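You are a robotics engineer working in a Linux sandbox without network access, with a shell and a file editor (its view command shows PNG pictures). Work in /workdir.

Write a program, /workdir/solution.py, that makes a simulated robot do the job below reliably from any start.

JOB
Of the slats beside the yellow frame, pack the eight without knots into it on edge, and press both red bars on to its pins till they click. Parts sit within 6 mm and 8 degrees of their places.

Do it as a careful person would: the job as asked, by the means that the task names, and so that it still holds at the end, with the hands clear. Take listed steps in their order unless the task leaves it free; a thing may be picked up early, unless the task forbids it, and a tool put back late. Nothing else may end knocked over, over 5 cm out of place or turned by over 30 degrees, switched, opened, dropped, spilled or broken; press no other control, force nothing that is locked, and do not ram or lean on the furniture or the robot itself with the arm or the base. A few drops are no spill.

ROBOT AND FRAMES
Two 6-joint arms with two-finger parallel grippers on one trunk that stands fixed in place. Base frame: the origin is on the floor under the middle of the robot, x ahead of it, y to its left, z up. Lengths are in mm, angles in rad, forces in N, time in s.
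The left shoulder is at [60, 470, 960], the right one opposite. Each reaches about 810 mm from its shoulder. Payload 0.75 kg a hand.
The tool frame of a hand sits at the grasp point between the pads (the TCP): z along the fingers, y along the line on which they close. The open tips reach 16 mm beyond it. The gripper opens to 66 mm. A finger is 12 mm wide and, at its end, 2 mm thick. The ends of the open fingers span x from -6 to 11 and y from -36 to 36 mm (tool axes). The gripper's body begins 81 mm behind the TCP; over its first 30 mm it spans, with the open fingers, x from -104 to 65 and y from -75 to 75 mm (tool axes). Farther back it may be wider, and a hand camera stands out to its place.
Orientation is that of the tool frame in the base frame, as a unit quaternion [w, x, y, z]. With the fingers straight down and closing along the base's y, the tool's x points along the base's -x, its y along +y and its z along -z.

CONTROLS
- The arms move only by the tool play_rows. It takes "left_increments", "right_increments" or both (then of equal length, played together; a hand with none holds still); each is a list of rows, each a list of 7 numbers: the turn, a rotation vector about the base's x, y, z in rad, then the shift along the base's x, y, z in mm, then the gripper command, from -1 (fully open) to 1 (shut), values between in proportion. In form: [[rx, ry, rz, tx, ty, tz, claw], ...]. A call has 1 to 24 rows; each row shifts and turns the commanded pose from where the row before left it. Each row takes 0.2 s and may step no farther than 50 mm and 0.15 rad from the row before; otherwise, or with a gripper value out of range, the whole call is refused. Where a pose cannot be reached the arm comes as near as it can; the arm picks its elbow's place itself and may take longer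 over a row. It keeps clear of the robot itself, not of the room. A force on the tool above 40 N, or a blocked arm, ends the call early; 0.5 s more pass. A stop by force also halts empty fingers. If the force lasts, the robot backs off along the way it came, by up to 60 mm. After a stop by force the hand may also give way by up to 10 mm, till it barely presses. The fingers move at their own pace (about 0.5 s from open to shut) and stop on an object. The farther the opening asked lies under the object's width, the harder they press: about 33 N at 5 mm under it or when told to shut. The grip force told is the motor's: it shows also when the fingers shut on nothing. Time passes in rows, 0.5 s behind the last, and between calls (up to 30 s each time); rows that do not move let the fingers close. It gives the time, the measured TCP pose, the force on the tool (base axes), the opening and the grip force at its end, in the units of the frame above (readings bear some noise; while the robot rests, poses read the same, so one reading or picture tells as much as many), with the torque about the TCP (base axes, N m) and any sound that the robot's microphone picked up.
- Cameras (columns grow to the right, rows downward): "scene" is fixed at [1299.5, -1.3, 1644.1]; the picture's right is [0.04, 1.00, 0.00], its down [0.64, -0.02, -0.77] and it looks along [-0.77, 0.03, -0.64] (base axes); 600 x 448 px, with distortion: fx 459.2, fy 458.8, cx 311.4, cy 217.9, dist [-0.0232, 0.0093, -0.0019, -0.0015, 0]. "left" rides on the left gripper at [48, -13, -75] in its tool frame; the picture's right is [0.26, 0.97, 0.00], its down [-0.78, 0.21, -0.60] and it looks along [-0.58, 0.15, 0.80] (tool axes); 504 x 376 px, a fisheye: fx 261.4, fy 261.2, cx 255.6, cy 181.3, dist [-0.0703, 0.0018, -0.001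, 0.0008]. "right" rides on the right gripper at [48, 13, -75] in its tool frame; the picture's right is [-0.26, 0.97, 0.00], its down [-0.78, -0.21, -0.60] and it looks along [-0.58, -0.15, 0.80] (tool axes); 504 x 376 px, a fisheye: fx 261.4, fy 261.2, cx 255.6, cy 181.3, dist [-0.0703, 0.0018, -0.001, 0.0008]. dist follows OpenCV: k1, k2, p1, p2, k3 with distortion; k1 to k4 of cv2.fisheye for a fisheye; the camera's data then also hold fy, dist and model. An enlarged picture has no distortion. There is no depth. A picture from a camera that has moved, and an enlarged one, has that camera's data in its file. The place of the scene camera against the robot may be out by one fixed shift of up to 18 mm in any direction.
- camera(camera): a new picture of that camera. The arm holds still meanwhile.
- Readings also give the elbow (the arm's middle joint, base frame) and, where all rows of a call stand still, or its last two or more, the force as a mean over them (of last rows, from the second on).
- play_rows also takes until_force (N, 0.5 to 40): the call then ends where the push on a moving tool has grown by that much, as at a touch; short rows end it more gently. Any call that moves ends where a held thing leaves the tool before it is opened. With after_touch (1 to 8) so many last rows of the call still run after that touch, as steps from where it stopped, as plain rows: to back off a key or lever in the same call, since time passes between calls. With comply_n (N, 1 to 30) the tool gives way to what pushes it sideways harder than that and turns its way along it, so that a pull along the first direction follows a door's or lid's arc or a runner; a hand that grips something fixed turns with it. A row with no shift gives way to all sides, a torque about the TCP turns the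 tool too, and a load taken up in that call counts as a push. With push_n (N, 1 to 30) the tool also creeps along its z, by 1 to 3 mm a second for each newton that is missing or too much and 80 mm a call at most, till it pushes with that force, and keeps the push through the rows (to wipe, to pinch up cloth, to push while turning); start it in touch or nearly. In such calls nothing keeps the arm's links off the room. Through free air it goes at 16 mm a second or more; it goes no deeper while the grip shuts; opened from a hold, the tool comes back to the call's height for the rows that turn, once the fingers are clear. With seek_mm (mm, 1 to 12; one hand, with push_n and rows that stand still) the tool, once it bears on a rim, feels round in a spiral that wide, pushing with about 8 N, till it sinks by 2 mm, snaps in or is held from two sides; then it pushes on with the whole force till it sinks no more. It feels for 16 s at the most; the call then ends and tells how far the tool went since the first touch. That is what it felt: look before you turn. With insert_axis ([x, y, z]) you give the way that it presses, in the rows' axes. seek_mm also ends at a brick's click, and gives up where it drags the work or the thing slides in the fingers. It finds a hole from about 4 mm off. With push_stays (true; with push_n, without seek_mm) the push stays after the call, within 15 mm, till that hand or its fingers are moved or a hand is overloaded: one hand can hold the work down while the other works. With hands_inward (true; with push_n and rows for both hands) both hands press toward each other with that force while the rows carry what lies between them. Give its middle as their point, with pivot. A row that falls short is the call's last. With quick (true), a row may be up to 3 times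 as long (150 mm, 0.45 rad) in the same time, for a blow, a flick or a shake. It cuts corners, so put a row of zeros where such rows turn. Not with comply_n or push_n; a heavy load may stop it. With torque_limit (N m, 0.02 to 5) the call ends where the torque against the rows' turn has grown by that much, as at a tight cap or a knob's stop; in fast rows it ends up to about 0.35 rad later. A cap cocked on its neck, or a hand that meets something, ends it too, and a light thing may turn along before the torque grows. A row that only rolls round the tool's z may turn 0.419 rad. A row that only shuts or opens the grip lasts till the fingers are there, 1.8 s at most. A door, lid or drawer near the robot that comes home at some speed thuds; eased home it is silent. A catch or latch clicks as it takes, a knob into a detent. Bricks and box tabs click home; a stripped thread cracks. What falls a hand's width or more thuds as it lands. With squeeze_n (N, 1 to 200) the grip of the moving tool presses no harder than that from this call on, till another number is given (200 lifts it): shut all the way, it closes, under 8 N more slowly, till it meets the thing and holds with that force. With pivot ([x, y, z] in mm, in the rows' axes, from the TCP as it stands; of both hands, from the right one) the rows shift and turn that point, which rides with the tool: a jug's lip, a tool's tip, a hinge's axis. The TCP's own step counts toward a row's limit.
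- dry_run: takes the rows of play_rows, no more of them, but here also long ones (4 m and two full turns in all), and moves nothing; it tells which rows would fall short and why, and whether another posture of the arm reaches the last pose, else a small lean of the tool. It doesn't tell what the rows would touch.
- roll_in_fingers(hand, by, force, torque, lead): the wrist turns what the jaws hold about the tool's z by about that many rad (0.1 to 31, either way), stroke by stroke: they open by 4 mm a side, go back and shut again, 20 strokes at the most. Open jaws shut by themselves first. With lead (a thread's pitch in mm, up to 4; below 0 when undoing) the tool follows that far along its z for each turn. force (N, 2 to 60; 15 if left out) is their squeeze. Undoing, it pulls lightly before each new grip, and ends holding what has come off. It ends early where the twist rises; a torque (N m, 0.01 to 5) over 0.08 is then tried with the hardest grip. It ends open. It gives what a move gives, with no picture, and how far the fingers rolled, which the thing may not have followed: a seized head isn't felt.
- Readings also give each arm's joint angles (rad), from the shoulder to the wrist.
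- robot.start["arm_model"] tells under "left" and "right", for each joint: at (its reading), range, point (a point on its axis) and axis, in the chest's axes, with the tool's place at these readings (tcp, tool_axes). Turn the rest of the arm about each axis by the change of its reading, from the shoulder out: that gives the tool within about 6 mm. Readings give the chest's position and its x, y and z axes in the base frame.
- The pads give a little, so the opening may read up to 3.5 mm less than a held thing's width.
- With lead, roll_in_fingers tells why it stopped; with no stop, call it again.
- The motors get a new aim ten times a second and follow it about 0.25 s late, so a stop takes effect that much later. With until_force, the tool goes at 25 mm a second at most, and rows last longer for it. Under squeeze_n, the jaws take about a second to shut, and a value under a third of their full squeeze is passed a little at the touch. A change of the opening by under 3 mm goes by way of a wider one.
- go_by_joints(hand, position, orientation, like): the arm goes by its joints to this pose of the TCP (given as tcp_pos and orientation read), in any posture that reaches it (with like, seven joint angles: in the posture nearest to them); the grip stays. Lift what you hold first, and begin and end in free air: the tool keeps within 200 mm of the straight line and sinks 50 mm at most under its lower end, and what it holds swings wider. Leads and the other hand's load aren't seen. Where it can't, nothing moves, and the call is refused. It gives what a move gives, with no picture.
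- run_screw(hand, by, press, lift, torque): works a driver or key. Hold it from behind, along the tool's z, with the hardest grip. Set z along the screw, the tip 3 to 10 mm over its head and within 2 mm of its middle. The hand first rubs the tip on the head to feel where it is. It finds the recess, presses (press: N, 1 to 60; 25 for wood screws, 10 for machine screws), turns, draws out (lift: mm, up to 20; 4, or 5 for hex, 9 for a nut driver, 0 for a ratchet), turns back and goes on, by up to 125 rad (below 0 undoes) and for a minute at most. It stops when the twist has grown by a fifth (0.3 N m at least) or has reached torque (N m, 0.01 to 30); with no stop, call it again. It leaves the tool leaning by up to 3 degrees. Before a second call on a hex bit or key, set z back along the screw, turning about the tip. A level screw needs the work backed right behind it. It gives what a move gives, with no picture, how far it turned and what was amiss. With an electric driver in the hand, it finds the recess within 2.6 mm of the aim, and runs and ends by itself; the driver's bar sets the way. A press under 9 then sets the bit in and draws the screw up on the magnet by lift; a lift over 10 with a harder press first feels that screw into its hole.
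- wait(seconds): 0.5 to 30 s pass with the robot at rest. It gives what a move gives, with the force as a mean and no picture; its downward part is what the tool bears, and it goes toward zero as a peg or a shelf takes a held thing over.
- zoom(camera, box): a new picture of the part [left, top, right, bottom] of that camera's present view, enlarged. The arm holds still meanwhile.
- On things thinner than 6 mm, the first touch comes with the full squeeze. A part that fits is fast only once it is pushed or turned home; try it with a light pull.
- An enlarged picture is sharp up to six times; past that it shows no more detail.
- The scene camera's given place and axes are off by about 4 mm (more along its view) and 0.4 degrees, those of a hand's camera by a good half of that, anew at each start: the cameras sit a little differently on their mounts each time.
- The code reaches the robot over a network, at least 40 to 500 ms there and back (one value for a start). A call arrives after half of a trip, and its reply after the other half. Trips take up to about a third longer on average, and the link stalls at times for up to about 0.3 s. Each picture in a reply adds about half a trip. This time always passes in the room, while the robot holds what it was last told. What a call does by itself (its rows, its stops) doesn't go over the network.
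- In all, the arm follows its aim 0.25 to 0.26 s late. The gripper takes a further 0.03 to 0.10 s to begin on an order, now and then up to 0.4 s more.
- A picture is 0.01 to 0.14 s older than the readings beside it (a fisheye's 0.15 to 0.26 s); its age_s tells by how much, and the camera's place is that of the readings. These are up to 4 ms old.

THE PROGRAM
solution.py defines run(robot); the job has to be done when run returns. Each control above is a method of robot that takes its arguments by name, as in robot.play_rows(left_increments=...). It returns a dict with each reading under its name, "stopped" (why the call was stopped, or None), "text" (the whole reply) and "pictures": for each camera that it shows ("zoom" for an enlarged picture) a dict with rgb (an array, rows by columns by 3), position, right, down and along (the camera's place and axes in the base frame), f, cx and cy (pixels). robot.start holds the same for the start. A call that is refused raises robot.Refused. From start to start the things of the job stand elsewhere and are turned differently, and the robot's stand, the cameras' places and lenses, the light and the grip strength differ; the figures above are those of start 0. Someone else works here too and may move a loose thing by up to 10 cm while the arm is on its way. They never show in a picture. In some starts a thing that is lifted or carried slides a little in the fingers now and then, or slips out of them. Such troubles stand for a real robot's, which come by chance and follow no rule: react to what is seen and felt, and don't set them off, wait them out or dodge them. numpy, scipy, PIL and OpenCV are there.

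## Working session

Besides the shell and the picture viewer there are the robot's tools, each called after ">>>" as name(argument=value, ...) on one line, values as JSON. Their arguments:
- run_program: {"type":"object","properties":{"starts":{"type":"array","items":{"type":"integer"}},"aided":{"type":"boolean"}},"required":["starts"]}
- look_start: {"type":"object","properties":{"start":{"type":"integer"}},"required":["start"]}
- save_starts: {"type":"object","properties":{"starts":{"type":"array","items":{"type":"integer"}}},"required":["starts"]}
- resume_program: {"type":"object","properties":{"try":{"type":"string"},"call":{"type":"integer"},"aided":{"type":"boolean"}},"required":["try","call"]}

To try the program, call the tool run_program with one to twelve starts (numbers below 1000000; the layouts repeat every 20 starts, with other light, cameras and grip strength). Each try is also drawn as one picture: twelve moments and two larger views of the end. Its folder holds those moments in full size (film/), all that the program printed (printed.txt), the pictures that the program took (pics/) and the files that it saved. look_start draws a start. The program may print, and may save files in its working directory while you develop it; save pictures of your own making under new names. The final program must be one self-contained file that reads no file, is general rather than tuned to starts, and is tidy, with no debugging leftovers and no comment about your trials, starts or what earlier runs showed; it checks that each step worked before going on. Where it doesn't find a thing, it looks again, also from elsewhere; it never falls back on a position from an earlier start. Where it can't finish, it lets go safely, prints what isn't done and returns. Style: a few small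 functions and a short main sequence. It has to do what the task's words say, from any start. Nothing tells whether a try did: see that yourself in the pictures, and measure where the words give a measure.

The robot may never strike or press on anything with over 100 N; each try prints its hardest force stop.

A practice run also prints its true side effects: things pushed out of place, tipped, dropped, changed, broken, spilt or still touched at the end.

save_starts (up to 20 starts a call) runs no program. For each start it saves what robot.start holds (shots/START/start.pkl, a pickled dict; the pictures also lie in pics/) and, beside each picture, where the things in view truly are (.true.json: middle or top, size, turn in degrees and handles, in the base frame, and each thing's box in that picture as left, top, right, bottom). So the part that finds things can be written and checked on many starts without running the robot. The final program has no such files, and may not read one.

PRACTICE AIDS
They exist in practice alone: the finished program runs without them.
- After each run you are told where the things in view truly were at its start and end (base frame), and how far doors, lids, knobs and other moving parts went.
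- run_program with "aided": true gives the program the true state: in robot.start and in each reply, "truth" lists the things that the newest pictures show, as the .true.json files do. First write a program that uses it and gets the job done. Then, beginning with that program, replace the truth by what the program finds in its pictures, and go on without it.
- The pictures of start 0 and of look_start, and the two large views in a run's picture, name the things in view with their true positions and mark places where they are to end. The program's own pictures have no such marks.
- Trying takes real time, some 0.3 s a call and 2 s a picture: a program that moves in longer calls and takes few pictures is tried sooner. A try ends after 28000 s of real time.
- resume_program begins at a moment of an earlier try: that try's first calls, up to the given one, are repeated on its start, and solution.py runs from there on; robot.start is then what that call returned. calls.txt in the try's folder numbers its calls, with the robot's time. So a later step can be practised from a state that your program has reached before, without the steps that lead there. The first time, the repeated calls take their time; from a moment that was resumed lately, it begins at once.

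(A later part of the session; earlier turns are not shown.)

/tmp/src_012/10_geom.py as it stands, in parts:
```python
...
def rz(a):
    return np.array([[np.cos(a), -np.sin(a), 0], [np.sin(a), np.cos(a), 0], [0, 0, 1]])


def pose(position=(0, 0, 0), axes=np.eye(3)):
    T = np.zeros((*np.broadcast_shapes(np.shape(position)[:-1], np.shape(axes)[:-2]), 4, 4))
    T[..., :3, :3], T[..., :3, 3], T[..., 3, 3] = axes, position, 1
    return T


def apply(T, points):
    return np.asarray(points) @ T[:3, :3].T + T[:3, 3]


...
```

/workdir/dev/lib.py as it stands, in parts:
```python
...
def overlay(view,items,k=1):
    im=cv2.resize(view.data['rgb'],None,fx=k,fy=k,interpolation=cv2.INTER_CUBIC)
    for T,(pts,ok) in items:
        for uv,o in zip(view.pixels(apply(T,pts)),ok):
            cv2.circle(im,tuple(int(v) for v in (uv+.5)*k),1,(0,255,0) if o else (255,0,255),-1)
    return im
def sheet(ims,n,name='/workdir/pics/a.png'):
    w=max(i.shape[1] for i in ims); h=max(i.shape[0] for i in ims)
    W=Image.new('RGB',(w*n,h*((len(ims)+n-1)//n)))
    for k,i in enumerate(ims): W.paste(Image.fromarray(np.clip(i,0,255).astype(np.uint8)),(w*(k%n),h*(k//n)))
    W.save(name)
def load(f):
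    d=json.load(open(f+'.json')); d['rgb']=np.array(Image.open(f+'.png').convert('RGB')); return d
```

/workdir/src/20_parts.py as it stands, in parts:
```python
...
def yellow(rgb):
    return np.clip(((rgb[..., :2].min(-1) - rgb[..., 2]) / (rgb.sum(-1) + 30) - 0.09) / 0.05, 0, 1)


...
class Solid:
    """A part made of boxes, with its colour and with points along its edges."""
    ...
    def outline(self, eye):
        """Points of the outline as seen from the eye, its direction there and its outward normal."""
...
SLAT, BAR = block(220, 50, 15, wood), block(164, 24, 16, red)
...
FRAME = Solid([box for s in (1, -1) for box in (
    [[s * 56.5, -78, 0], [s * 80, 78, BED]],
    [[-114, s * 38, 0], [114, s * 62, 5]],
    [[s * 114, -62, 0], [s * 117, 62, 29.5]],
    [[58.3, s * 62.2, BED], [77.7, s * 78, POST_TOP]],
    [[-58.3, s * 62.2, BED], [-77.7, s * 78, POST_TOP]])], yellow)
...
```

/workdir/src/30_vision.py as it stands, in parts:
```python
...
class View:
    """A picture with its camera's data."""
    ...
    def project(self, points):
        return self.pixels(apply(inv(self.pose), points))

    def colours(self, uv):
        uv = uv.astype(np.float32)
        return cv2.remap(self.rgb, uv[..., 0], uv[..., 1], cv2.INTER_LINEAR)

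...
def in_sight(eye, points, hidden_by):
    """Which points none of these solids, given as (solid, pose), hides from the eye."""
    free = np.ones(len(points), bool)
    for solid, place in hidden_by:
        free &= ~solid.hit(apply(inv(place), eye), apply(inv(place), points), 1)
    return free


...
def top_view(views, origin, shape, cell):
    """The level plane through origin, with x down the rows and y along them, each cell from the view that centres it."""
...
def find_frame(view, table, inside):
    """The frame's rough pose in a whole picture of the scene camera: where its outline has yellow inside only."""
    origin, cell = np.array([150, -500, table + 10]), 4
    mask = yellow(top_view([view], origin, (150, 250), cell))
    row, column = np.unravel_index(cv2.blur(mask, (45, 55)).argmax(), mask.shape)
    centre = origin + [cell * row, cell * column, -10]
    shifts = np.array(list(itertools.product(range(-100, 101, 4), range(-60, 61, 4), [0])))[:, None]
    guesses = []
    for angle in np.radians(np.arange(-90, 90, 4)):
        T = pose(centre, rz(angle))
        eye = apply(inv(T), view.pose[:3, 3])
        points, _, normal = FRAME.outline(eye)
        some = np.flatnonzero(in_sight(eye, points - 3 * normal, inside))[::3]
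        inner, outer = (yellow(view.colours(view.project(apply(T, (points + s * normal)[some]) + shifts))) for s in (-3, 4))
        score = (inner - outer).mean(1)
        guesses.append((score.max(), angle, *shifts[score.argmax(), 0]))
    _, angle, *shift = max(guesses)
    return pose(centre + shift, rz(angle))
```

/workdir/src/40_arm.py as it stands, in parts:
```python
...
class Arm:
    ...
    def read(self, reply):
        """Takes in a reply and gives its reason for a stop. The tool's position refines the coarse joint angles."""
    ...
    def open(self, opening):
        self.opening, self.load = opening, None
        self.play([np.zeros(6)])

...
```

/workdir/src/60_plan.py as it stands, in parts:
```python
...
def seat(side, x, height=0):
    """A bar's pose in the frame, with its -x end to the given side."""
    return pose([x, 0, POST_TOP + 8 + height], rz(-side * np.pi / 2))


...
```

```bash
cd /workdir && cat src/60_plan.py src/70_steps.py
```

```text
# ---------------------------------------------------------------- choosing grips and poses

FACE, EDGE, HALF_TURN = rx(np.pi), rx(np.pi / 2), pose(axes=rz(np.pi))
LEANS = np.radians(np.arange(0, 46, 5))


def back(distance):
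    return pose([0, 0, -distance])


def grip(solid, side, along, depth, lean, roll=0):
    """The tool's pose in a part's frame: the tips go depth deep from this side, and the hand leans toward -x."""
    tip = [along, 0, depth - np.abs(side[:, 2]) @ solid.size / 2 - 6 * np.sin(lean)]
    return pose(axes=side) @ pose(tip, ry(lean) @ rz(roll)) @ back(16)


def middle_grips(solid):
    """(cost, grip) for the grips with which a part goes into its place."""
    side, depth = (EDGE, 20) if solid is SLAT else (FACE, 13.5)
    return [(0.6 * lean, grip(solid, side, 8 * np.sin(lean), depth, lean)) for lean in LEANS]


def second_grip(solid, first, grips):
    """The cost and the best of these grips for a second hand, which has to keep clear of the first."""
    hand, options = hand_shape(solid.size[1] + 12), []
    for cost, G in grips:
        room = clearance(hand, first, hand_shape(span(solid, G) + 20), G)
        options.append((cost + (4 / room if room > 10 else 110 - room), G))
    return min(options, key=lambda option: option[0])


def end_grips(solid, then):
    """(cost, grip) for grips across the width near an end, with the cost of one of the grips that then follow."""
    options = []
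    for share, lean, roll in itertools.product((0.5, 0.66, 0.8), LEANS[::3], (0, np.pi)):
        G = grip(solid, FACE, -share * solid.size[0] / 2, 13.5, lean, roll)
        if not (roll and lean > 0.3):
            options.append((0.4 * lean + 0.3 * share + 0.1 * roll + second_grip(solid, HALF_TURN @ G, then)[0], G))
    return options


def span(solid, G):
    """How wide a part is between the fingers."""
    return np.abs(G[:3, 1]) @ solid.size


def rate(arm, places, grips):
    """The least cost of holding a part at each of these places, also lifted off them, and the index of that grip."""
    tools = np.asarray(places)[..., None, :, :] @ [G for _, G in grips]
    costs = [cost for cost, _ in grips] + arm.strain(tools) + 0.5 * arm.strain(shifted(tools, [0, 0, 85]))
    return costs.min(-1), costs.argmin(-1)


def crowding(bench, opening, T, parts=()):
    """The cost of how near a hand at this pose comes to the frame and to these parts."""
    around = [(FRAME, bench.frame.pose), (PINS, bench.frame.pose), *((part.solid, part.place()) for part in parts)]
    room = min([8] + [clearance(hand_shape(opening), T, *one) for one in around if norm(one[1][:3, 3] - T[:3, 3]) < 300])
    return 0.2 * (8 - room) + 2 * max(0, 1 - room)


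def plan_pick(bench, arm, part, grips):
    """The cost of the best way to pick a part up; the part's pose, turned end for end if need be; and the grip."""
    others, options = [one for one in bench.loose if one is not part], []
    for T, (cost, G) in itertools.product((part.pose, part.pose @ HALF_TURN), grips):
        cost = rate(arm, T, [(cost, G)])[0]
        options.append((cost + (cost < 100 and crowding(bench, part.solid.size[1] + 9, T @ G, others)), T, G))
    return min(options, key=lambda option: option[0])


def plan_meeting(bench, giver, taker, G, goal):
    """The cost and the pose of the giver's load that suit both arms best, low over the table and beside the frame."""
    part, area = giver.load, np.array([[bench.row + 10, -230], [bench.row + 60, 230]])
    grips = {giver: inv(part.pose), taker: G}
    corners = np.vstack([part.solid.corners, *(apply(T, HAND_CORNERS[::2]) for T in grips.values())])
    random = np.random.default_rng(0)
    turns, spots = Rotation.random(6000, random), random.uniform(*area, (6000, 2))
    for width in (0.2, 0.1, 0.04, 0):
        axes = turns.as_matrix()
        height = -(axes[:, 2] @ corners.T).min(1)
        places = pose(np.c_[spots, bench.level + height], axes)
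        across = bench.placer.side * (inv(bench.frame.pose) @ places)[:, 1] @ np.c_[part.solid.corners, np.ones(8)].T
        costs = 0.015 * height + 0.006 * np.maximum(across.max(1) + 170, 0)
        costs += sum(arm.strain(places @ T) + 0.3 * arm.strain(places @ T @ back(70)) for arm, T in grips.items())
        for arm, T in [(giver, part.place()), (taker, goal)][:1 + (taker is bench.placer)]:
            costs += 0.3 * norm(arm.joints_for(places @ grips[arm]) - arm.joints_for(T @ grips[arm]), axis=1)
        best = np.repeat(np.argsort(costs)[:20], 75)
        turns = Rotation.from_rotvec(random.normal(0, width, (len(best), 3))) * turns[best]
        spots = np.clip(spots[best] + random.normal(0, 150 * width, (len(best), 2)), *area)
    return costs.min(), places[costs.argmin()]


def slot(side, face, height=0, tilt=0):
    """A slat's pose in the frame, standing against a face at this y, with its top tilted to the given side."""
    axes = rx(np.pi / 2 - side * tilt)
    return pose([0, face, BED + height] + axes @ [0, 25, -side * 7.5], axes)


def pushers(side):
    """(cost, tool pose) for shut fingers that push with their tips, at the origin, away from the given side."""
    return [(0.3 * abs(lean), pose([30 * np.sin(lean), 0, 0], rx(-0.4 * side) @ ry(-lean) @ DOWN) @ back(16))
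            for lean in LEANS - 0.35]


def seat(side, x, height=0):
    """A bar's pose in the frame, with its -x end to the given side."""
    return pose([x, 0, POST_TOP + 8 + height], rz(-side * np.pi / 2))


def plan_frame(bench, arm):
    """Where the frame should stand so that the arm reaches all places in it; as near as may be to where it is."""
    steps = np.array(list(itertools.product(np.arange(-0.2, 0.21, 0.1), range(0, -81, -20), range(0, 141, 20))))
    places = pose(bench.frame.pose[:3, 3] + steps[:, [1, 2, 2]] * [1, arm.side, 0],
                  [rz(turn) @ bench.frame.pose[:3, :3] for turn in steps[:, 0]])
    costs = 0.004 * norm(steps * [150, 1, 1], axis=1) + 0.7 * (np.abs(steps).max(1) > 1e-6)
    costs += rate(arm, places @ slot(arm.side, -arm.side * GAP / 2), middle_grips(SLAT))[0]
    costs += rate(arm, places @ seat(arm.side, PIN_X), middle_grips(BAR))[0]
    for index in np.argsort(costs):
        T = places[index]
        if np.abs(steps[index]).max() < 1e-6:
            return None
        if T[0, 3] > bench.row - 22 and all(clearance(FRAME, T, part.solid, part.pose) > 15 for part in bench.loose):
            return T


# ---------------------------------------------------------------- the steps

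def pick(bench, arm, part, G):
    """Picks a part up from the table with this grip."""
    arm.opening = span(part.solid, G) + 9
    arm.travel(shifted(part.pose @ G, [0, 0, 70]), bench.level)
    bench.look([arm], [part])
    arm.move(shifted(part.pose @ G, [0, 0, 34]))
    bench.look([arm], [part], 8)
    arm.settle(shifted(part.pose @ G, [0, 0, 18]))
    arm.move(part.pose @ G, 5)
    bench.look([arm], [part], 6)
    arm.take(part, G)
    bench.loose.remove(part)
    arm.move(shifted(arm.place(), [0, 0, 30]))


def hand_over(bench, giver, taker, grips, place):
    """Passes the giver's load, which is on its way to this place in the frame, to the taker."""
    part, plans = giver.load, []
    on_edge = span(part.solid, grips[0][1]) < 20
    for alike in [part.pose @ pose(axes=turn(np.pi)) for turn in ((rz, rx, ry) if on_edge else (rz,))] + [part.pose]:
        part.pose = alike
        cost, G = second_grip(part.solid, inv(alike), grips)
        more, T = plan_meeting(bench, giver, taker, G, bench.frame.pose @ place)
        plans.append((cost + more, T, G, alike))
    _, T, G, part.pose = min(plans, key=lambda plan: plan[0])
    giver.travel(T @ inv(part.pose), bench.level)
    taker.opening = min(66, span(part.solid, G) + 20)
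    taker.travel(part.place() @ G @ back(70), part.corners()[:, 2].max() + 15)
    bench.look([taker, giver], [part])
    taker.settle(part.place() @ G @ back(22), 2)
    bench.look([taker], [part], 8)
    taker.settle(part.place() @ G)
    taker.take(part, G)
    giver.open(min(66, giver.width + 16))
    giver.move(giver.place() @ back(70))
    bench.park(giver)


def fetch(bench, part, place):
    """Brings a part into the placer's hand, gripped so that it reaches this place in the frame."""
    placer, helper = bench.placer, bench.helper
    relay = [(0, grip(part.solid, FACE, -0.27 * part.solid.size[0], 21, 0.6))]

    def last_grips():
        T = bench.frame.pose @ place
        return [(min(rate(placer, T, [(cost, G)])[0], 50 + cost) + crowding(bench, span(part.solid, G) + 6, T @ G), G)
                for cost, G in middle_grips(part.solid)]

    if not part.holder:
        ways = [(helper, end_grips(part.solid, last_grips())),
                (placer, end_grips(part.solid, [(1 + min(cost for cost, _ in last_grips()), relay[0][1])]))]
        ways += [(placer, last_grips())] * (part.solid is BAR)
        plans = [(*plan_pick(bench, arm, part, grips), arm) for arm, grips in ways]
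        _, part.pose, G, arm = min(plans, key=lambda plan: plan[0])
        pick(bench, arm, part, G)
    if part.holder is placer and abs(inv(part.pose)[0, 3]) > 30:
        hand_over(bench, placer, helper, relay, place)
    if part.holder is helper:
        for _ in range(2):
            if not bench.packed or len(bench.packed) < 7 and min(cost for cost, _ in last_grips()) > 5:
                draw_frame_near(bench)
        hand_over(bench, helper, placer, last_grips(), place)


def draw_frame_near(bench):
    """Draws the frame by its nearest post, if the placer would not reach all places in it."""
    arm, frame = bench.placer, bench.frame
    goal = plan_frame(bench, arm)
    if goal is None:
        return
    post = block(19.4, 15.8, 2 * POST_TOP, yellow)
    grips = [(0.6 * lean, pose([-PIN_X, arm.side * 70, 0]) @ grip(post, FACE, 0, 30, lean)) for lean in LEANS]
    G = grips[rate(arm, frame.pose, grips)[1]][1]
    arm.opening = 36
    arm.travel(shifted(frame.pose @ G, [0, 0, 60]), bench.level)
    bench.look([arm], bench.built)
    arm.settle(frame.pose @ G, 2)
    arm.shut(post.size[1])
    arm.settle(goal @ G, 3, 4)
    arm.take_aim()
    arm.open(36)
    arm.move(shifted(arm.place(), [0, 0, 60]))
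    frame.pose, frame.doubt = goal, spread([0.003, 0.003, 0.04], [5, 5, 1])
    bench.look([arm], bench.built, 25)
    bench.park(arm)


def guide(bench, slat, face):
    """Gives the tool's pose that holds the slat at a gap from this face of the pack, at a height and a tilt."""
    side = bench.placer.side
    return lambda gap, height, tilt=0: bench.frame.pose @ slot(side, face + side * gap, height, tilt) @ inv(slat.pose)


def let_go(bench, slat, place):
    """Opens the fingers from a slat that is to stand at this place in the frame, and sees that it does."""
    arm = bench.placer
    arm.open(20)
    slat.holder, slat.pose, slat.doubt = bench.frame, place, spread(0.02, 2)
    arm.move(shifted(arm.place(), [0, 0, 50]), 5)
    arm.open(66)
    bench.look([arm], [slat, *bench.built], 10)
    if bench.miss(slat, place)[2] > 6:
        raise Trouble("a slat does not stand on the frame's bed")


def stand(bench, slat, face):
    """Stands a slat on the frame's bed, with room for a finger between it and the pack."""
    arm, tool = bench.placer, guide(bench, slat, face)
    place = slot(arm.side, face + arm.side * 15)
    fetch(bench, slat, place)
    arm.travel(tool(10, 76), bench.level)
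    bench.look([arm], [slat, *bench.built])
    arm.settle(tool(10, 60), 2)
    arm.move(tool(12, 26))
    bench.look([arm], [slat, *bench.built], 6)
    arm.settle(tool(14, 19))
    arm.settle(tool(15, 0), 1, 4)
    bench.look([arm], [slat, *bench.built], 6)
    if bench.miss(slat, place)[2] > 7:
        raise Trouble("a slat does not go down into the frame")
    let_go(bench, slat, place)


def close_up(bench, slat, face):
    """Pushes a standing slat, low down, till it is against this face of the pack."""
    arm, side = bench.placer, bench.placer.side

    def tips(gap):
        return bench.frame.pose @ pose([0, face + side * (17 + gap), BED + 16])

    G = pushers(side)[rate(arm, tips(0), pushers(side))[1]][1]
    for beyond in 2.5, 4, 5.5:
        gap = bench.miss(slat, slot(side, face))[1]
        arm.opening = 0
        arm.travel(shifted(tips(gap + 8) @ G, [0, 0, 55]), bench.level)
        arm.settle(tips(gap + 8) @ G, 2)
        arm.move(tips(-beyond) @ G, 3)
        arm.move(tips(8) @ G)
        arm.move(shifted(tips(8) @ G, [0, 0, 65]))
        slat.pose, slat.doubt = shifted(slot(side, face), [slat.pose[0, 3], 0, 0]), spread(0.02, 2)
        arm.open(66)
        bench.look([arm], [slat, *bench.built], 10)
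        if bench.miss(slat, slot(side, face))[1] < 3.5:
            return


def tuck_in(bench, slat, face):
    """Puts the last slat into the gap: tilted, so that one edge goes in first, then upright, and lets it slide home."""
    arm, tool, tilt = bench.placer, guide(bench, slat, face), -0.33
    fetch(bench, slat, slot(arm.side, face, 30, tilt))
    arm.travel(tool(4, 76, tilt), bench.level)
    bench.look([arm], [slat, *bench.built])
    arm.settle(tool(4, 58, tilt))
    bench.look([arm], [slat, *bench.built], 6)
    arm.settle(tool(5, 55, tilt))
    arm.move(tool(5, 44, tilt), 3)
    arm.move(tool(0, 44, tilt), 2)
    arm.move(tool(0.5, 38, tilt / 2), 3)
    bench.look([arm], [slat, *bench.built], 6)
    if bench.miss(slat, slot(arm.side, face, 38, tilt / 2))[2] > 9:
        raise Trouble("the last slat does not go into the gap")
    height = 28 - apply(inv(slat.pose), [[-6, 0, 16], [6, 0, 16]])[:, 1].min()
    arm.move(tool(2, height), 4)
    bench.look([arm], [slat, *bench.built], 6)
    arm.settle(tool(2, height))
    let_go(bench, slat, slot(arm.side, face + arm.side * 2))


def pack(bench, slat):
    """Adds a slat to the pack, which grows from the far side of the frame toward the placer."""
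    side = bench.placer.side
    face = side * (15 * len(bench.packed) - GAP / 2)
    if len(bench.packed) < 7:
        stand(bench, slat, face)
        close_up(bench, slat, face)
    else:
        tuck_in(bench, slat, face)
    slat.pose = pose(slat.pose[:3, 3] * [1, 1, 0] + [0, 0, BED + 25.5], rx(np.pi / 2))
    bench.set_packed([*bench.packed, slat])
    bench.park(bench.placer)


def clip(bench, bar):
    """Sets a bar on the far pins, or else on the near ones, and presses it till it clicks."""
    arm, side = bench.placer, bench.placer.side
    x = -PIN_X if bench.clipped else PIN_X
    fetch(bench, bar, seat(side, x))

    def tool(height):
        return bench.frame.pose @ seat(side, x, height) @ inv(bar.pose)

    arm.travel(tool(34), bench.level)
    bench.look([arm], [bar, *bench.built])
    arm.settle(tool(19))
    bench.look([arm], [bar, *bench.built], 6)
    arm.settle(tool(17), 0.7)
    arm.clicked = False
    arm.move(tool(4), 3)
    for force, options in (10, {}), (12, {"seek_mm": 5}), (20, {}):
        if not arm.clicked:
            arm.press(force, **options)
    if not arm.clicked:
        raise Trouble("a bar does not click")
    arm.open(40)
    bar.holder, bar.pose, bar.doubt = bench.frame, seat(side, x), spread(0.003, 0.5)
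    bench.clipped.append(bar)
    arm.withdraw()
    bench.park(arm)


def next_part(bench, solid):
    """The part that is in a hand, or else the one of this kind that lies nearest to the frame."""
    wanted = [arm.load for arm in bench.arms if arm.load]
    wanted = wanted or [part for part in bench.loose if part.solid is solid and not part.knotty]
    if not wanted:
        raise Trouble(f"no more {'slats without knots' if solid is SLAT else 'bars'} are found")
    return min(wanted, key=lambda part: abs(part.pose[1, 3] - bench.frame.pose[1, 3] - 30 * bench.placer.side))


def clear_hands(bench):
    """Takes the hands out of whatever they were at."""
    for arm in sorted(bench.arms, key=lambda arm: bool(arm.load)):
        if not arm.load:
            arm.open(min(66, max(arm.width + 6, 20)))
        arm.withdraw()


def run(robot):
    bench = Bench(robot)
    for attempt in range(8):
        try:
            if attempt:
                clear_hands(bench)
            bench.survey()
            for arm in bench.arms:
                if not arm.calibrated:
                    bench.calibrate(arm)
            while len(bench.packed) < 8:
                pack(bench, next_part(bench, SLAT))
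            while len(bench.clipped) < 2:
                clip(bench, next_part(bench, BAR))
            return
        except (Trouble, robot.Refused) as trouble:
            print(trouble)
```

```bash
cd /workdir && cat build.sh dev/hooks.py dev/t13.py dev/lib.py; ls dev runs
```

```text
#!/bin/bash
# build.sh final | dev [extra.py [state.pkl]]
cd /workdir
cat src/*.py > solution.py
[ "$1" = final ] && exit
cat dev/hooks.py >> solution.py
[ -n "$3" ] && python -c "import zlib,base64;print('STATE=',base64.b64encode(zlib.compress(open('$3','rb').read())))" >> solution.py
[ -n "$2" ] && cat "$2" >> solution.py
python -m py_compile solution.py


# ================================================================ dev hooks
import pickle, sys, traceback, base64, zlib
from PIL import Image
np.set_printoptions(precision=1, suppress=True, linewidth=250)
_log = open('log.txt', 'w', buffering=1)
class _D: calls = 0; clock = 0; truth = None; n = 0; bench = None; fits = None; keep = []
def L(*a): print(f'{_D.calls:4d} {_D.clock:6.1f}', *a, file=_log)
class _Proxy:
    def __init__(s, r): s._r = r; s.start = r.start; s.Refused = r.Refused
    def __getattr__(s, k):
        f = getattr(s._r, k)
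        def g(**kw):
            r = f(**kw); _D.calls += 1; _D.clock = r.get('clock', _D.clock)
            if r.get('truth'): _D.truth = r['truth']
            _D.reply = r
            extra = [l for l in r['text'].split('\n') if not l.startswith(('clock', 'left', 'right', 'chest'))]
            if k not in ('camera', 'zoom') and (r['stopped'] or extra): L('REPLY', k, [e[:80] for e in extra])
            return r
        return g
_fit = fit
def fit(sights, cov, reach):
    out = _fit(sights, cov, reach); _D.fits = (sights, out, [s[2](0 * out[0]) for s in sights], [s[2](out[0]) for s in sights]); return out
def _name(p): return 'slat' if p.solid is SLAT else 'bar' if p.solid is BAR else 'frame' if p.solid is FRAME else 'pack'
def _st(s): return np.r_[np.degrees(s[:3]), s[3:]]
_look = Bench.look
def look(self, arms, parts, *a, **k):
    before = [p.pose for p in parts]; who = sys._getframe(1).f_code.co_name
    try: return _look(self, arms, parts, *a, **k)
    finally:
        sights, (x, C, found), pre, post = _D.fits; _D.n += 1; ims = {}
        for s, f, T in zip(sights, found, post):
            im = ims.setdefault(id(s[0]), cv2.resize(s[0].data['rgb'], None, fx=1, fy=1).copy())
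            for uv, ok in zip(s[0].pixels(apply(T, f[0])), f[1]):
                u, v = np.round(uv).astype(int)
                if 0 <= v < im.shape[0] and 0 <= u < im.shape[1]: im[v, u] = (0, 255, 0) if ok else (255, 0, 255)
        W = Image.new('RGB', (sum(i.shape[1] for i in ims.values()), max(i.shape[0] for i in ims.values()))); o = 0
        for i in ims.values(): W.paste(Image.fromarray(i), (o, 0)); o += i.shape[1]
        W.save(f'look{_D.n:03d}.jpg', quality=92)
        L(f'look{_D.n:03d}', who, arms[0].hand[0] if arms else '', ' '.join(f'{f[1].sum()}/{len(f[1])}' for f in found), 'ends', *[f'{sum(f[1][abs(f[0][:, 0]) > p.solid.size[0] / 2 - 1].sum() for s, f in zip(sights, found) if s[1] is p.solid)}/{sum((abs(f[0][:, 0]) > p.solid.size[0] / 2 - 1).sum() for s, f in zip(sights, found) if s[1] is p.solid)}' for p in parts],
          'cam', _st(step_between(inv(pre[0]), inv(post[0]))), *[f'{_name(p)}{_st(step_between(b, p.pose))}' for p, b in zip(parts, before)])
        if who in ('stand', 'let_go', 'tuck_in', 'clip', 'close_up') and len(parts) > 1:
            rel = inv(self.frame.pose) @ parts[0].place(); want = slot(1, 0) if parts[0].solid is SLAT else seat(self.placer.side, 0)
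            L('     in frame', rel[:3, 3], _st(step_between(want, rel))[:3])
            if _D.truth and any('frame' in t['name'] for t in _D.truth):
                f = [t for t in _D.truth if 'frame' in t['name']][0]; F = pose(np.array(f['centre']) - [0, 0, 40], rz(np.radians(f['yaw'] % 180 - 90)))
                near = [(apply(inv(F), t['centre']), t) for t in _D.truth if t is not f]
                L('     truth', *[f"{c}{(t.get('yaw', 0) - f['yaw']) % 180 - 90:.0f}/{t.get('tilt')}" for c, t in sorted(near, key=lambda n: n[0][1] * self.placer.side) if abs(c[1]) < 75 and abs(c[0]) < 100])
Bench.look = look
_settle = Arm.settle
def settle(self, T, *a, **k):
    c = _D.calls; _settle(self, T, *a, **k); L('  settle', self.hand[0], _D.calls - c, _st(step_between(T, self.place())))
Arm.settle = settle
_move = Arm.move
def move(self, T, *a, **k):
    _move(self, T, *a, **k)
    if sys._getframe(1).f_code.co_name != 'settle': L('  move', self.hand[0], _st(step_between(T, self.place())), 'F', np.array(_D.reply[self.hand + '_contact_force']), 'w', self.width)
Arm.move = move
_shut = Arm.shut
def shut(self, *a, **k):
    T = self.place()
    try: _shut(self, *a, **k)
    finally: L('  shut', self.hand[0], self.width, _D.reply[self.hand + '_grasp_force'], _st(step_between(T, self.place())))
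Arm.shut = shut
_open = Arm.open
def _opened(self, *a, **k):
    T = self.place(); _open(self, *a, **k); L('  open', self.hand[0], self.width, _st(step_between(T, self.place())))
Arm.open = _opened
_follow = Arm.follow; _jl = open('joints.txt', 'w', buffering=1)
def follow(self, path):
    q0, r0 = self.q, self.rising; who = sys._getframe(1).f_code.co_name; _follow(self, path)
    print(_D.calls, self.side, int(who == 'settle'), int(bool(self.load)), *np.round(np.r_[q0, path[-1], self.q, self.aim, self.rising, r0], 4), file=_jl)
Arm.follow = follow
def _dump(b):
    def enc(o, seen):
        if isinstance(o, (Arm, Part, Bench)):
            if id(o) not in seen: seen[id(o)] = None; seen[id(o)] = (type(o).__name__, {k: enc(v, seen) for k, v in vars(o).items() if k not in ('robot', 'scene', 'reply')})
            return ('ref', id(o))
        if isinstance(o, Solid): return ([('solid', k) for k in ('SLAT', 'BAR', 'FRAME') if globals()[k] is o] + [('pack', o.boxes)])[0]
        if isinstance(o, list): return ('list', [enc(v, seen) for v in o])
        return ('val', o)
    seen = {}; root = enc(b, seen)
    pickle.dump((root, seen, {k: (v if k != 'rgb' else v * 0) for k, v in b.scene.data.items()}), open(f'state_{_D.calls}.pkl', 'wb'))
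def _restore(blob, robot):
    root, seen, scene = pickle.loads(zlib.decompress(base64.b64decode(blob)))
    objs = {k: object.__new__(globals()[c]) for k, (c, _) in seen.items()}
    def dec(e): return objs[e[1]] if e[0] == 'ref' else globals()[e[1]] if e[0] == 'solid' else Solid(e[1], wood) if e[0] == 'pack' else [dec(v) for v in e[1]] if e[0] == 'list' else e[1]
    for k, (_, d) in seen.items(): vars(objs[k]).update({n: dec(v) for n, v in d.items()}); objs[k].robot = robot
    b = dec(root); b.scene = View(scene); return b
def _step(name):
    f = globals()[name]
    def g(bench, *a, **k):
        _D.bench = bench
        if name in CHECKPOINTS: _dump(bench)
        L('==', name, len(bench.packed), *[x.hand for x in a if isinstance(x, Arm)])
        try: return f(bench, *a, **k)
        except Trouble as t:
            if not hasattr(t, 'told'):
                t.told = 1; L('TROUBLE', name, t, *[(a.hand[0], a.place()[:3, 3]) for a in bench.arms if a.load]); _truth(bench.robot, f'trouble{_D.calls}')
            raise
    globals()[name] = g
CHECKPOINTS = ('pack', 'clip')
for _n in ('pick', 'hand_over', 'pack', 'clip', 'draw_frame_near'): _step(_n)
def _truth(robot, name):
    r = robot.camera(camera='scene'); Image.fromarray(r['pictures']['scene']['rgb']).save(name + '.jpg')
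    odd = [x for x in r.get('truth') or [] if ('slat' in x['name'] or 'bar' in x['name']) and not (x['centre'][2] in (807, 808) and x.get('tilt', 0) in (0, 180)) and not (x['centre'][2] == 841 and abs(x.get('tilt', 0) - 90) < 3)]
    if odd: L('   odd', *[f"{x['name'][:3]}{x['centre']}/{x.get('yaw')}/{x.get('tilt')}" for x in odd])
_survey = Bench.survey
def survey(self):
    _survey(self); _truth(self.robot, f'survey{_D.calls}'); L('survey', [int(sum(p.solid is o and p.knotty == k for p in self.loose)) for o, k in ((SLAT, 0), (SLAT, 1), (BAR, 0))], self.frame.pose[:3, 3], round(np.degrees(heading(self.frame.pose)), 1))
Bench.survey = survey
_run = run
def run(robot):
    try: (main if 'main' in globals() else _run)(_Proxy(robot))
    except Exception: L(traceback.format_exc()); print(traceback.format_exc()[-300:])
exec(open('dev/lib.py').read())
fs=sorted(glob.glob('runs/012_start10/pics/*.png'))[-3:]; print(fs)
v=View(load([f for f in fs if 'scene' in f][-1][:-4])); z=View(load([f for f in fs if 'zoom' in f][-1][:-4]))
inside=[(Solid([[[-110,-62+15*k,15.5],[110,-47+15*k,65.5]] for k in range(8)],wood),np.eye(4)),(BAR,seat(1,68))]
tab=float(open('runs/012_start10/log.txt').read().split('survey')[1].split('[')[2].split(']')[0].split()[2])
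t=time.time(); T=find_frame(v,tab,inside); print(T[:3,3],np.degrees(heading(T)),time.time()-t)
T,sh=locate(z,FRAME,T,spread([0.005,0.005,0.1],[20,20,1]),14,[(s,T@p) for s,p in inside]); print(T[:3,3],np.degrees(heading(T)),sh)
import glob,pickle,json,sys,time
from PIL import Image
for _f in sorted(glob.glob('/workdir/src/*.py')): exec(compile(open(_f).read(),_f,'exec'))
np.set_printoptions(precision=1,suppress=True,linewidth=200)
def overlay(view,items,k=1):
    im=cv2.resize(view.data['rgb'],None,fx=k,fy=k,interpolation=cv2.INTER_CUBIC)
    for T,(pts,ok) in items:
        for uv,o in zip(view.pixels(apply(T,pts)),ok):
            cv2.circle(im,tuple(int(v) for v in (uv+.5)*k),1,(0,255,0) if o else (255,0,255),-1)
    return im
def sheet(ims,n,name='/workdir/pics/a.png'):
    w=max(i.shape[1] for i in ims); h=max(i.shape[0] for i in ims)
    W=Image.new('RGB',(w*n,h*((len(ims)+n-1)//n)))
    for k,i in enumerate(ims): W.paste(Image.fromarray(np.clip(i,0,255).astype(np.uint8)),(w*(k%n),h*(k//n)))
    W.save(name)
def load(f):
    d=json.load(open(f+'.json')); d['rgb']=np.array(Image.open(f+'.png').convert('RGB')); return d
dev:
base0.py
fake.py
fakeall.sh
framemoves.py
hooks.py
kin0.py
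kin1.py
lib.py
slides.py
stats.py
t1.py
t10.py
t11.py
t12.py
t13.py
t2.py
t3.py
t4.py
t5.py
t6.py
t7.py
t8.py
t9.py
vis0.py

runs:
002_start1
003_start0
003_start5
003_start8
004_start0
005_start0
005_start10
005_start13
006_start10
006_start13
006_start17
006_start3
006_start5
006_start7
007_start1
007_start13
008_start1
009_start1
010_start18
010_start2
011_start1
011_start13
011_start16
011_start5
012_start1
012_start10
012_start11
012_start12
012_start3
012_start4
012_start7
012_start8
```

```bash
cd /workdir && cat > /tmp/t.py <<'E'
exec(open('dev/lib.py').read())
fs=sorted(glob.glob('runs/012_start10/pics/*.png'))[-3:]; print(fs)
v=View(load([f for f in fs if 'scene' in f][-1][:-4]))
tv=top_view([v],np.array([150,-500,810.]),(150,250),4)
m=yellow(tv)
sheet([v.data['rgb'],np.dstack([yellow(v.rgb)*255]*3),cv2.resize(tv,None,fx=2.4,fy=2.4),cv2.resize(np.dstack([m*255]*3),None,fx=2.4,fy=2.4)],2)
print(np.unravel_index(cv2.blur(m,(45,55)).argmax(),m.shape))
E
python /tmp/t.py
```

```text
['runs/012_start10/pics/677_scene.png', 'runs/012_start10/pics/687_scene.png', 'runs/012_start10/pics/688_zoom.png']
(np.int64(100), np.int64(168))
```

View /workdir/pics/a.png

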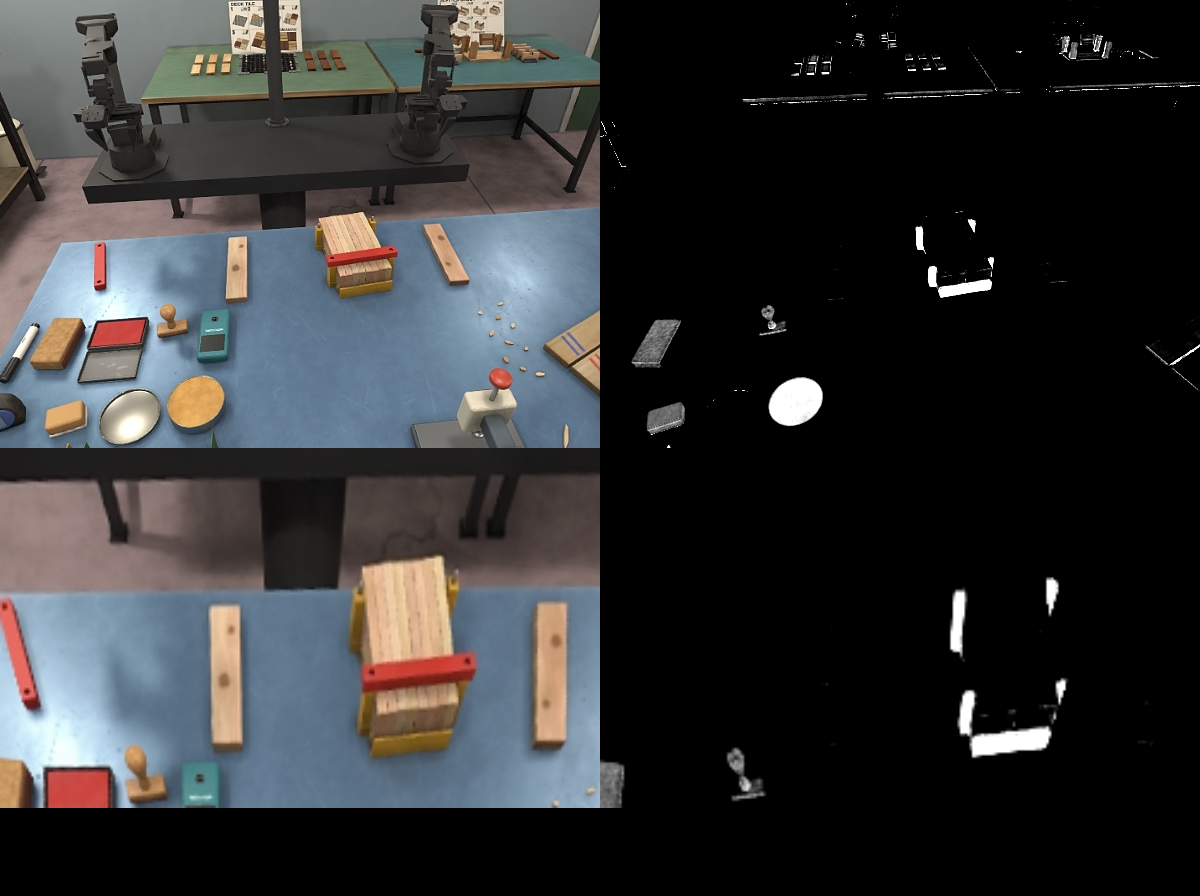

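```bash
cd /workdir && python dev/t13.py; grep survey runs/012_start10/log.txt; tail -20 runs/012_start10/log.txt | cut -c1-220; cat runs/012_start10/pics/687_scene.json
```

```text
['runs/012_start10/pics/677_scene.png', 'runs/012_start10/pics/687_scene.png', 'runs/012_start10/pics/688_zoom.png']
[690.  188.  823.1] 14.0 5.62488055229187
[689.7 178.8 823.1] 6.680010205190032 0.24736842105263157
  13   13.5 survey [8, 2, 2] [612.9 102.4 823.1] -4.2
    bench.survey()
  File "solution.py", line 1107, in survey
    _survey(self); _truth(self.robot, f'survey{_D.calls}'); L('survey', [int(sum(p.solid is o and p.knotty == k for p in self.loose)) for o, k in ((SLAT, 0), (SLAT, 1), (BAR, 0))], self.frame.pose[:3, 3], round(np.degrees(heading(self.frame.pose)), 1))
  File "solution.py", line 602, in survey
Traceback (most recent call last):
  File "solution.py", line 1111, in run
    try: (main if 'main' in globals() else _run)(_Proxy(robot))
         ~~~~~~~~~~~~~~~~~~~~~~~~~~~~~~~~~~~~~~~^^^^^^^^^^^^^^^
  File "solution.py", line 995, in run
    recover(bench)
    ~~~~~~~^^^^^^^
  File "solution.py", line 977, in recover
    bench.survey()
    ~~~~~~~~~~~~^^
  File "solution.py", line 1107, in survey
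    _survey(self); _truth(self.robot, f'survey{_D.calls}'); L('survey', [int(sum(p.solid is o and p.knotty == k for p in self.loose)) for o, k in ((SLAT, 0), (SLAT, 1), (BAR, 0))], self.frame.pose[:3, 3], round(np.degree
    ~~~~~~~^^^^^^
  File "solution.py", line 602, in survey
    self.find_frame()
    ~~~~~~~~~~~~~~~^^
  File "solution.py", line 594, in find_frame
    raise Trouble("the frame is not found")
<run_path>.Trouble: the frame is not found

{"position": [1383.8, -20.1, 1577.1], "right": [0.0982, 0.9952, 0.0], "down": [0.5893, -0.0582, -0.8058], "along": [-0.8019, 0.0791, -0.5922], "f": 448.8, "cx": 311.4, "cy": 217.9, "fy": 448.4, "dist": [-0.0232, 0.0093, -0.0019, -0.0015, 0], "model": "radial", "age_s": 0.077}
```

```bash
cd /workdir && cat > /tmp/t.py <<'E'
exec(open('dev/lib.py').read())
fs=sorted(glob.glob('runs/012_start10/pics/*.png'))[-3:]; print(fs)
v=View(load([f for f in fs if 'scene' in f][-1][:-4]))
inside=[(Solid([[[-110,-62+15*k,15.5],[110,-47+15*k,65.5]] for k in range(8)],wood),np.eye(4)),(BAR,seat(1,68))]
ims=[]
for T in pose([552,155,823],rz(.1)),pose([690,188,823],rz(.24)):
    eye = apply(inv(T), v.pose[:3, 3])
    points, _, normal = FRAME.outline(eye)
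    some = np.flatnonzero(in_sight(eye, points - 3 * normal, inside))
    inner, outer = (yellow(v.colours(v.project(apply(T, (points + s * normal)[some]))[None]))[0] for s in (-3, 4))
    print(len(some),inner.mean(),outer.mean())
    ims.append(overlay(v,[(inv(v.pose)@T,(points[some],inner>outer+.5))],4)[700:1500,1100:1800])
sheet(ims,2)
E
python /tmp/t.py; grep -n "in frame\|truth\|draw" runs/012_start10/log.txt | tail -5 | cut -c1-200; ls runs/012_start10 | grep -v look
```

```text
['runs/012_start10/pics/677_scene.png', 'runs/012_start10/pics/687_scene.png', 'runs/012_start10/pics/688_zoom.png']
203 0.43572998 0.16113661
198 0.2034178 0.013887417
396: 611 1315.9      in frame [68.4  0.6 91.2] [ 0.1 -0.1 -0.2]
397: 611 1315.9      truth [  2.3 -54.5  41. ]0/90 [  1.9 -39.4  41. ]0/90 [  0.4 -25.2  41. ]0/90 [  0.9 -10.2  41. ]0/90 [69.4 -0.3 92. ]-90/0 [ 2.5  4.8 41. ]0/90 [ 2.1 19.9 41. ]0/90 [ 0.7 35.1 41
403: 622 1331.3      in frame [68. -0. 74.] [ 0. -0. -0.]
404: 622 1331.3      truth [  2.3 -54.5  41. ]0/90 [  1.9 -39.4  41. ]0/90 [  0.4 -25.2  41. ]0/90 [  0.9 -10.2  41. ]0/90 [68.4 -0.1 75. ]-90/0 [ 1.6  5.9 41. ]0/90 [ 2.2 20.9 41. ]0/90 [ 0.8 36.1 41
439:    _survey(self); _truth(self.robot, f'survey{_D.calls}'); L('survey', [int(sum(p.solid is o and p.knotty == k for p in self.loose)) for o, k in ((SLAT, 0), (SLAT, 1), (BAR, 0))], self.frame.pose
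calls.txt
film
film.png
log.txt
pics
printed.txt
solution.py
state_122.pkl
state_197.pkl
state_256.pkl
state_334.pkl
state_36.pkl
state_418.pkl
state_477.pkl
state_534.pkl
state_588.pkl
survey12.jpg
trouble622.jpg
```

View /workdir/pics/a.png

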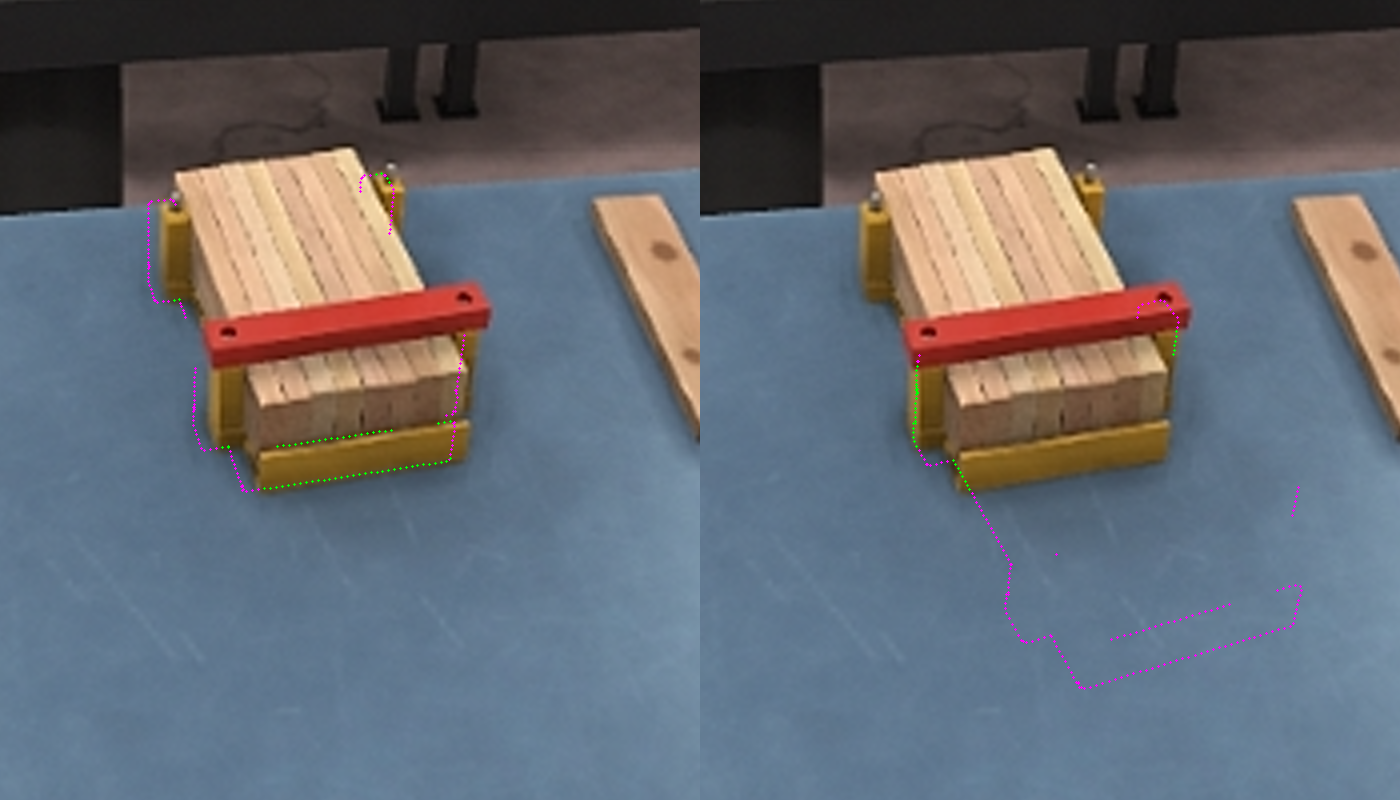

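```bash
cd /workdir && cat > /tmp/t.py <<'E'
exec(open('dev/lib.py').read())
fs=sorted(glob.glob('runs/012_start10/pics/*.png'))[-3:]
v=View(load([f for f in fs if 'scene' in f][-1][:-4]))
m=yellow(top_view([v],np.array([150,-500,833.]),(150,250),4))
for b in cv2.BORDER_DEFAULT,cv2.BORDER_CONSTANT:
    print(np.array(np.unravel_index(cv2.blur(m,(45,55),borderType=b).argmax(),m.shape))*4+[150,-500])
E
python /tmp/t.py; cat dev/fake.py | head -80; cat dev/t12.py | head -40
```

```text
[746 152]
[574 172]
# kinematic dry run of the plan on the true layouts; reports clearances and strains
exec(open('dev/lib.py').read())
class Fake:
    def __init__(s,start): s.start=start; s.r=dict(start); s.T={}; s.t=0; s.min={}; s.bench=None; s.tag=''
    def note(s,k,v):
        if v<s.min.get(k,(1e9,))[0]: s.min[k]=(round(float(v),2),s.tag)
    def put(s,h,T):
        a=[x for x in s.bench.arms if x.hand==h][0]; s.T[h]=T; q=a.inverse(inv(a.shoulder)@T)
        s.r[h+'_tcp_pos']=T[:3,3]; s.r[h+'_joint angles']=np.insert(q,2,0); s.r['stopped']=None
        s.note('q4',q[4]); s.note('q5',3.05-abs(q[5])); s.note('q2',q[2])
        return a
    def go_by_joints(s,hand,position,orientation,like):
        s.put(hand,pose(position,Rotation.from_quat(np.roll(orientation,-1)).as_matrix())); return s.r
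    def play_rows(s,**k):
        (key,rows),=k.items(); h=key.split('_')[0]; s.t+=.7+.2*len(rows); b=s.bench
        for i,r in enumerate(rows):
            assert norm(r[:3])<=.15 and norm(r[3:6])<=50
            a=s.put(h,nudged(s.T[h],np.array(r[:6]))); T=s.T[h]
            if i%2 or b.frame is None: continue
            o=[x for x in b.arms if x is not a][0]; H=hand_shape(round(a.width)); O=hand_shape(round(o.width))
            if norm(o.place()[:3,3]-T[:3,3])<400:
                s.note('hh',clearance(H,T,O,o.place()))
                if o.load and o.load.holder is o and (s.tag.endswith('travel') or s.tag.startswith('draw')): s.note('hl',clearance(H,T,o.load.solid,o.load.place()))
                if a.load and a.load.holder is a and s.tag.endswith('travel'): s.note('hl',clearance(O,o.place(),a.load.solid,T@a.load.pose))
            if T[2,3]<950 and not s.tag.startswith('draw'): s.note('hf',min(clearance(H,T,x,b.frame.pose) for x in(FRAME,PINS)))
            if a.load and a.load.holder is a: s.note('edge',(T@a.load.pose)[0,3]-b.row); s.note('high',800-(T@a.load.pose)[2,3])
            s.note('z',apply(T,HAND_CORNERS)[:,2].min()-800)
        g=rows[-1][6]
        if g<1: s.r[h+'_grip_width']=33*(1-g)
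        return s.r
def tagged(f):
    def g(self,*a,**k):
        fr=sys._getframe(1); n=fr.f_code.co_name
        if n!='g' and n!='settle': robot.tag=f'{n}{len(robot.bench.packed)}.{f.__name__}'
        if f.__name__!='shut': robot.note('strain',-self.strain(a[0]))
        else: robot.r[self.hand+'_grip_width']=a[0]
        return f(self,*a,**k)
    return g
for n in('move','settle','travel','shut'): setattr(Arm,n,tagged(getattr(Arm,n)))
def _press(a,*x,**k): a.clicked=True
Arm.press=_press
Bench.miss=lambda *a:np.zeros(3)
Fake.Refused=KeyError
Bench.look=lambda *a,**k:None
_init=Bench.__init__
def init(self,robot):
    _init(self,robot); robot.bench=self
    for a in self.arms: a.lags*=0
Bench.__init__=init
def survey(b):
    if b.frame: raise SystemExit('resurvey')
    for a in b.arms: b.park(a)
    for t in tr:
        T=pose(t['centre'],rz(np.radians(t.get('yaw',0))))
        if 'frame' in t['name']: b.frame=Part(FRAME,pose(np.array(t['centre'])-[0,0,40],rz(np.radians(t['yaw']%180-90))),None)
        if 'clean' in t['name']: b.loose.append(Part(SLAT,T,None))
        if 'knotty' in t['name']: b.loose.append(Part(SLAT,T,None)); b.loose[-1].knotty=True
        if 'keeper' in t['name']: b.loose.append(Part(BAR,T,None))
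_sv=Bench.survey
def sv(b):
    survey(b); b.row=np.median([p.pose[0,3] for p in b.loose]); b.helper,b.placer=sorted(b.arms,key=lambda a:a.side*b.frame.pose[1,3])
Bench.survey=sv
_pf=plan_frame
def plan_frame(b,a):
    T=_pf(b,a); b.goal=T
    if T is not None: info.append(('drag',(T-b.frame.pose)[:2,3].round(),round(np.degrees(heading(T)-heading(b.frame.pose)))))
    return T
def ff(b): b.frame.pose=b.goal
Bench.find_frame=ff
_take=Arm.take
def take(a,p,G):
    b=robot.bench; w=inv(b.frame.pose)@a.place()@inv(G)
    if w[2,3]>50: meets.append(round(-b.placer.side*w[1,3]))
    info.append(f"{a.hand[0]}{'e' if span(p.solid,G)<20 else ''}{abs(G[0,3]+16*G[0,2]):.0f}/{np.degrees(np.arcsin(abs(G[0,2]))):.0f}{'f' if G[0,0]<0 else ''}"); _take(a,p,G)
Arm.take=take
for s in map(int,sys.argv[1:]):
    start=pickle.load(open(f'shots/{s}/start.pkl','rb')); tr=json.load(open(glob.glob(f'shots/{s}/pics/*scene.true.json')[0]))
    tr=tr if isinstance(tr,list) else tr['things']
    robot=Fake(start); info=[]; meets=[]; t0=time.time()
    try: run(robot)
exec(open('dev/lib.py').read())
class R: start=pickle.load(open('shots/6/start.pkl','rb'))
a=Arm(R,'left')
for F in pose([505,190,800],rz(0.02)), pose([359,75,800],rz(0)), pose([440,150,800],rz(0.1)):
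  for lean in (-25,0,20,40):
    lean=np.radians(lean); out=[]
    for roll in (0,np.pi):
        T=F@pose([0,45,31],rx(-.4)@FACE@ry(lean)@rz(roll))@back(16); out.append((a.joints_for(T)*57.3).round().astype(int))
    print(F[:2,3],round(np.degrees(lean)),*out)
```

```bash
cd /workdir && sed -i 's/cv2.blur(mask, (45, 55)).argmax()/cv2.blur(mask, (45, 55), borderType=cv2.BORDER_CONSTANT).argmax()/' src/30_vision.py && python dev/t13.py && ./build.sh dev && rm -rf /tmp/src_013 && cp -r src /tmp/src_013
```

```text
['runs/012_start10/pics/677_scene.png', 'runs/012_start10/pics/687_scene.png', 'runs/012_start10/pics/688_zoom.png']
[550.  164.  823.1] 6.000000000000001 5.1549131870269775
[553.8 163.8 822.9] 6.128852681279447 0.9811320754716981
```

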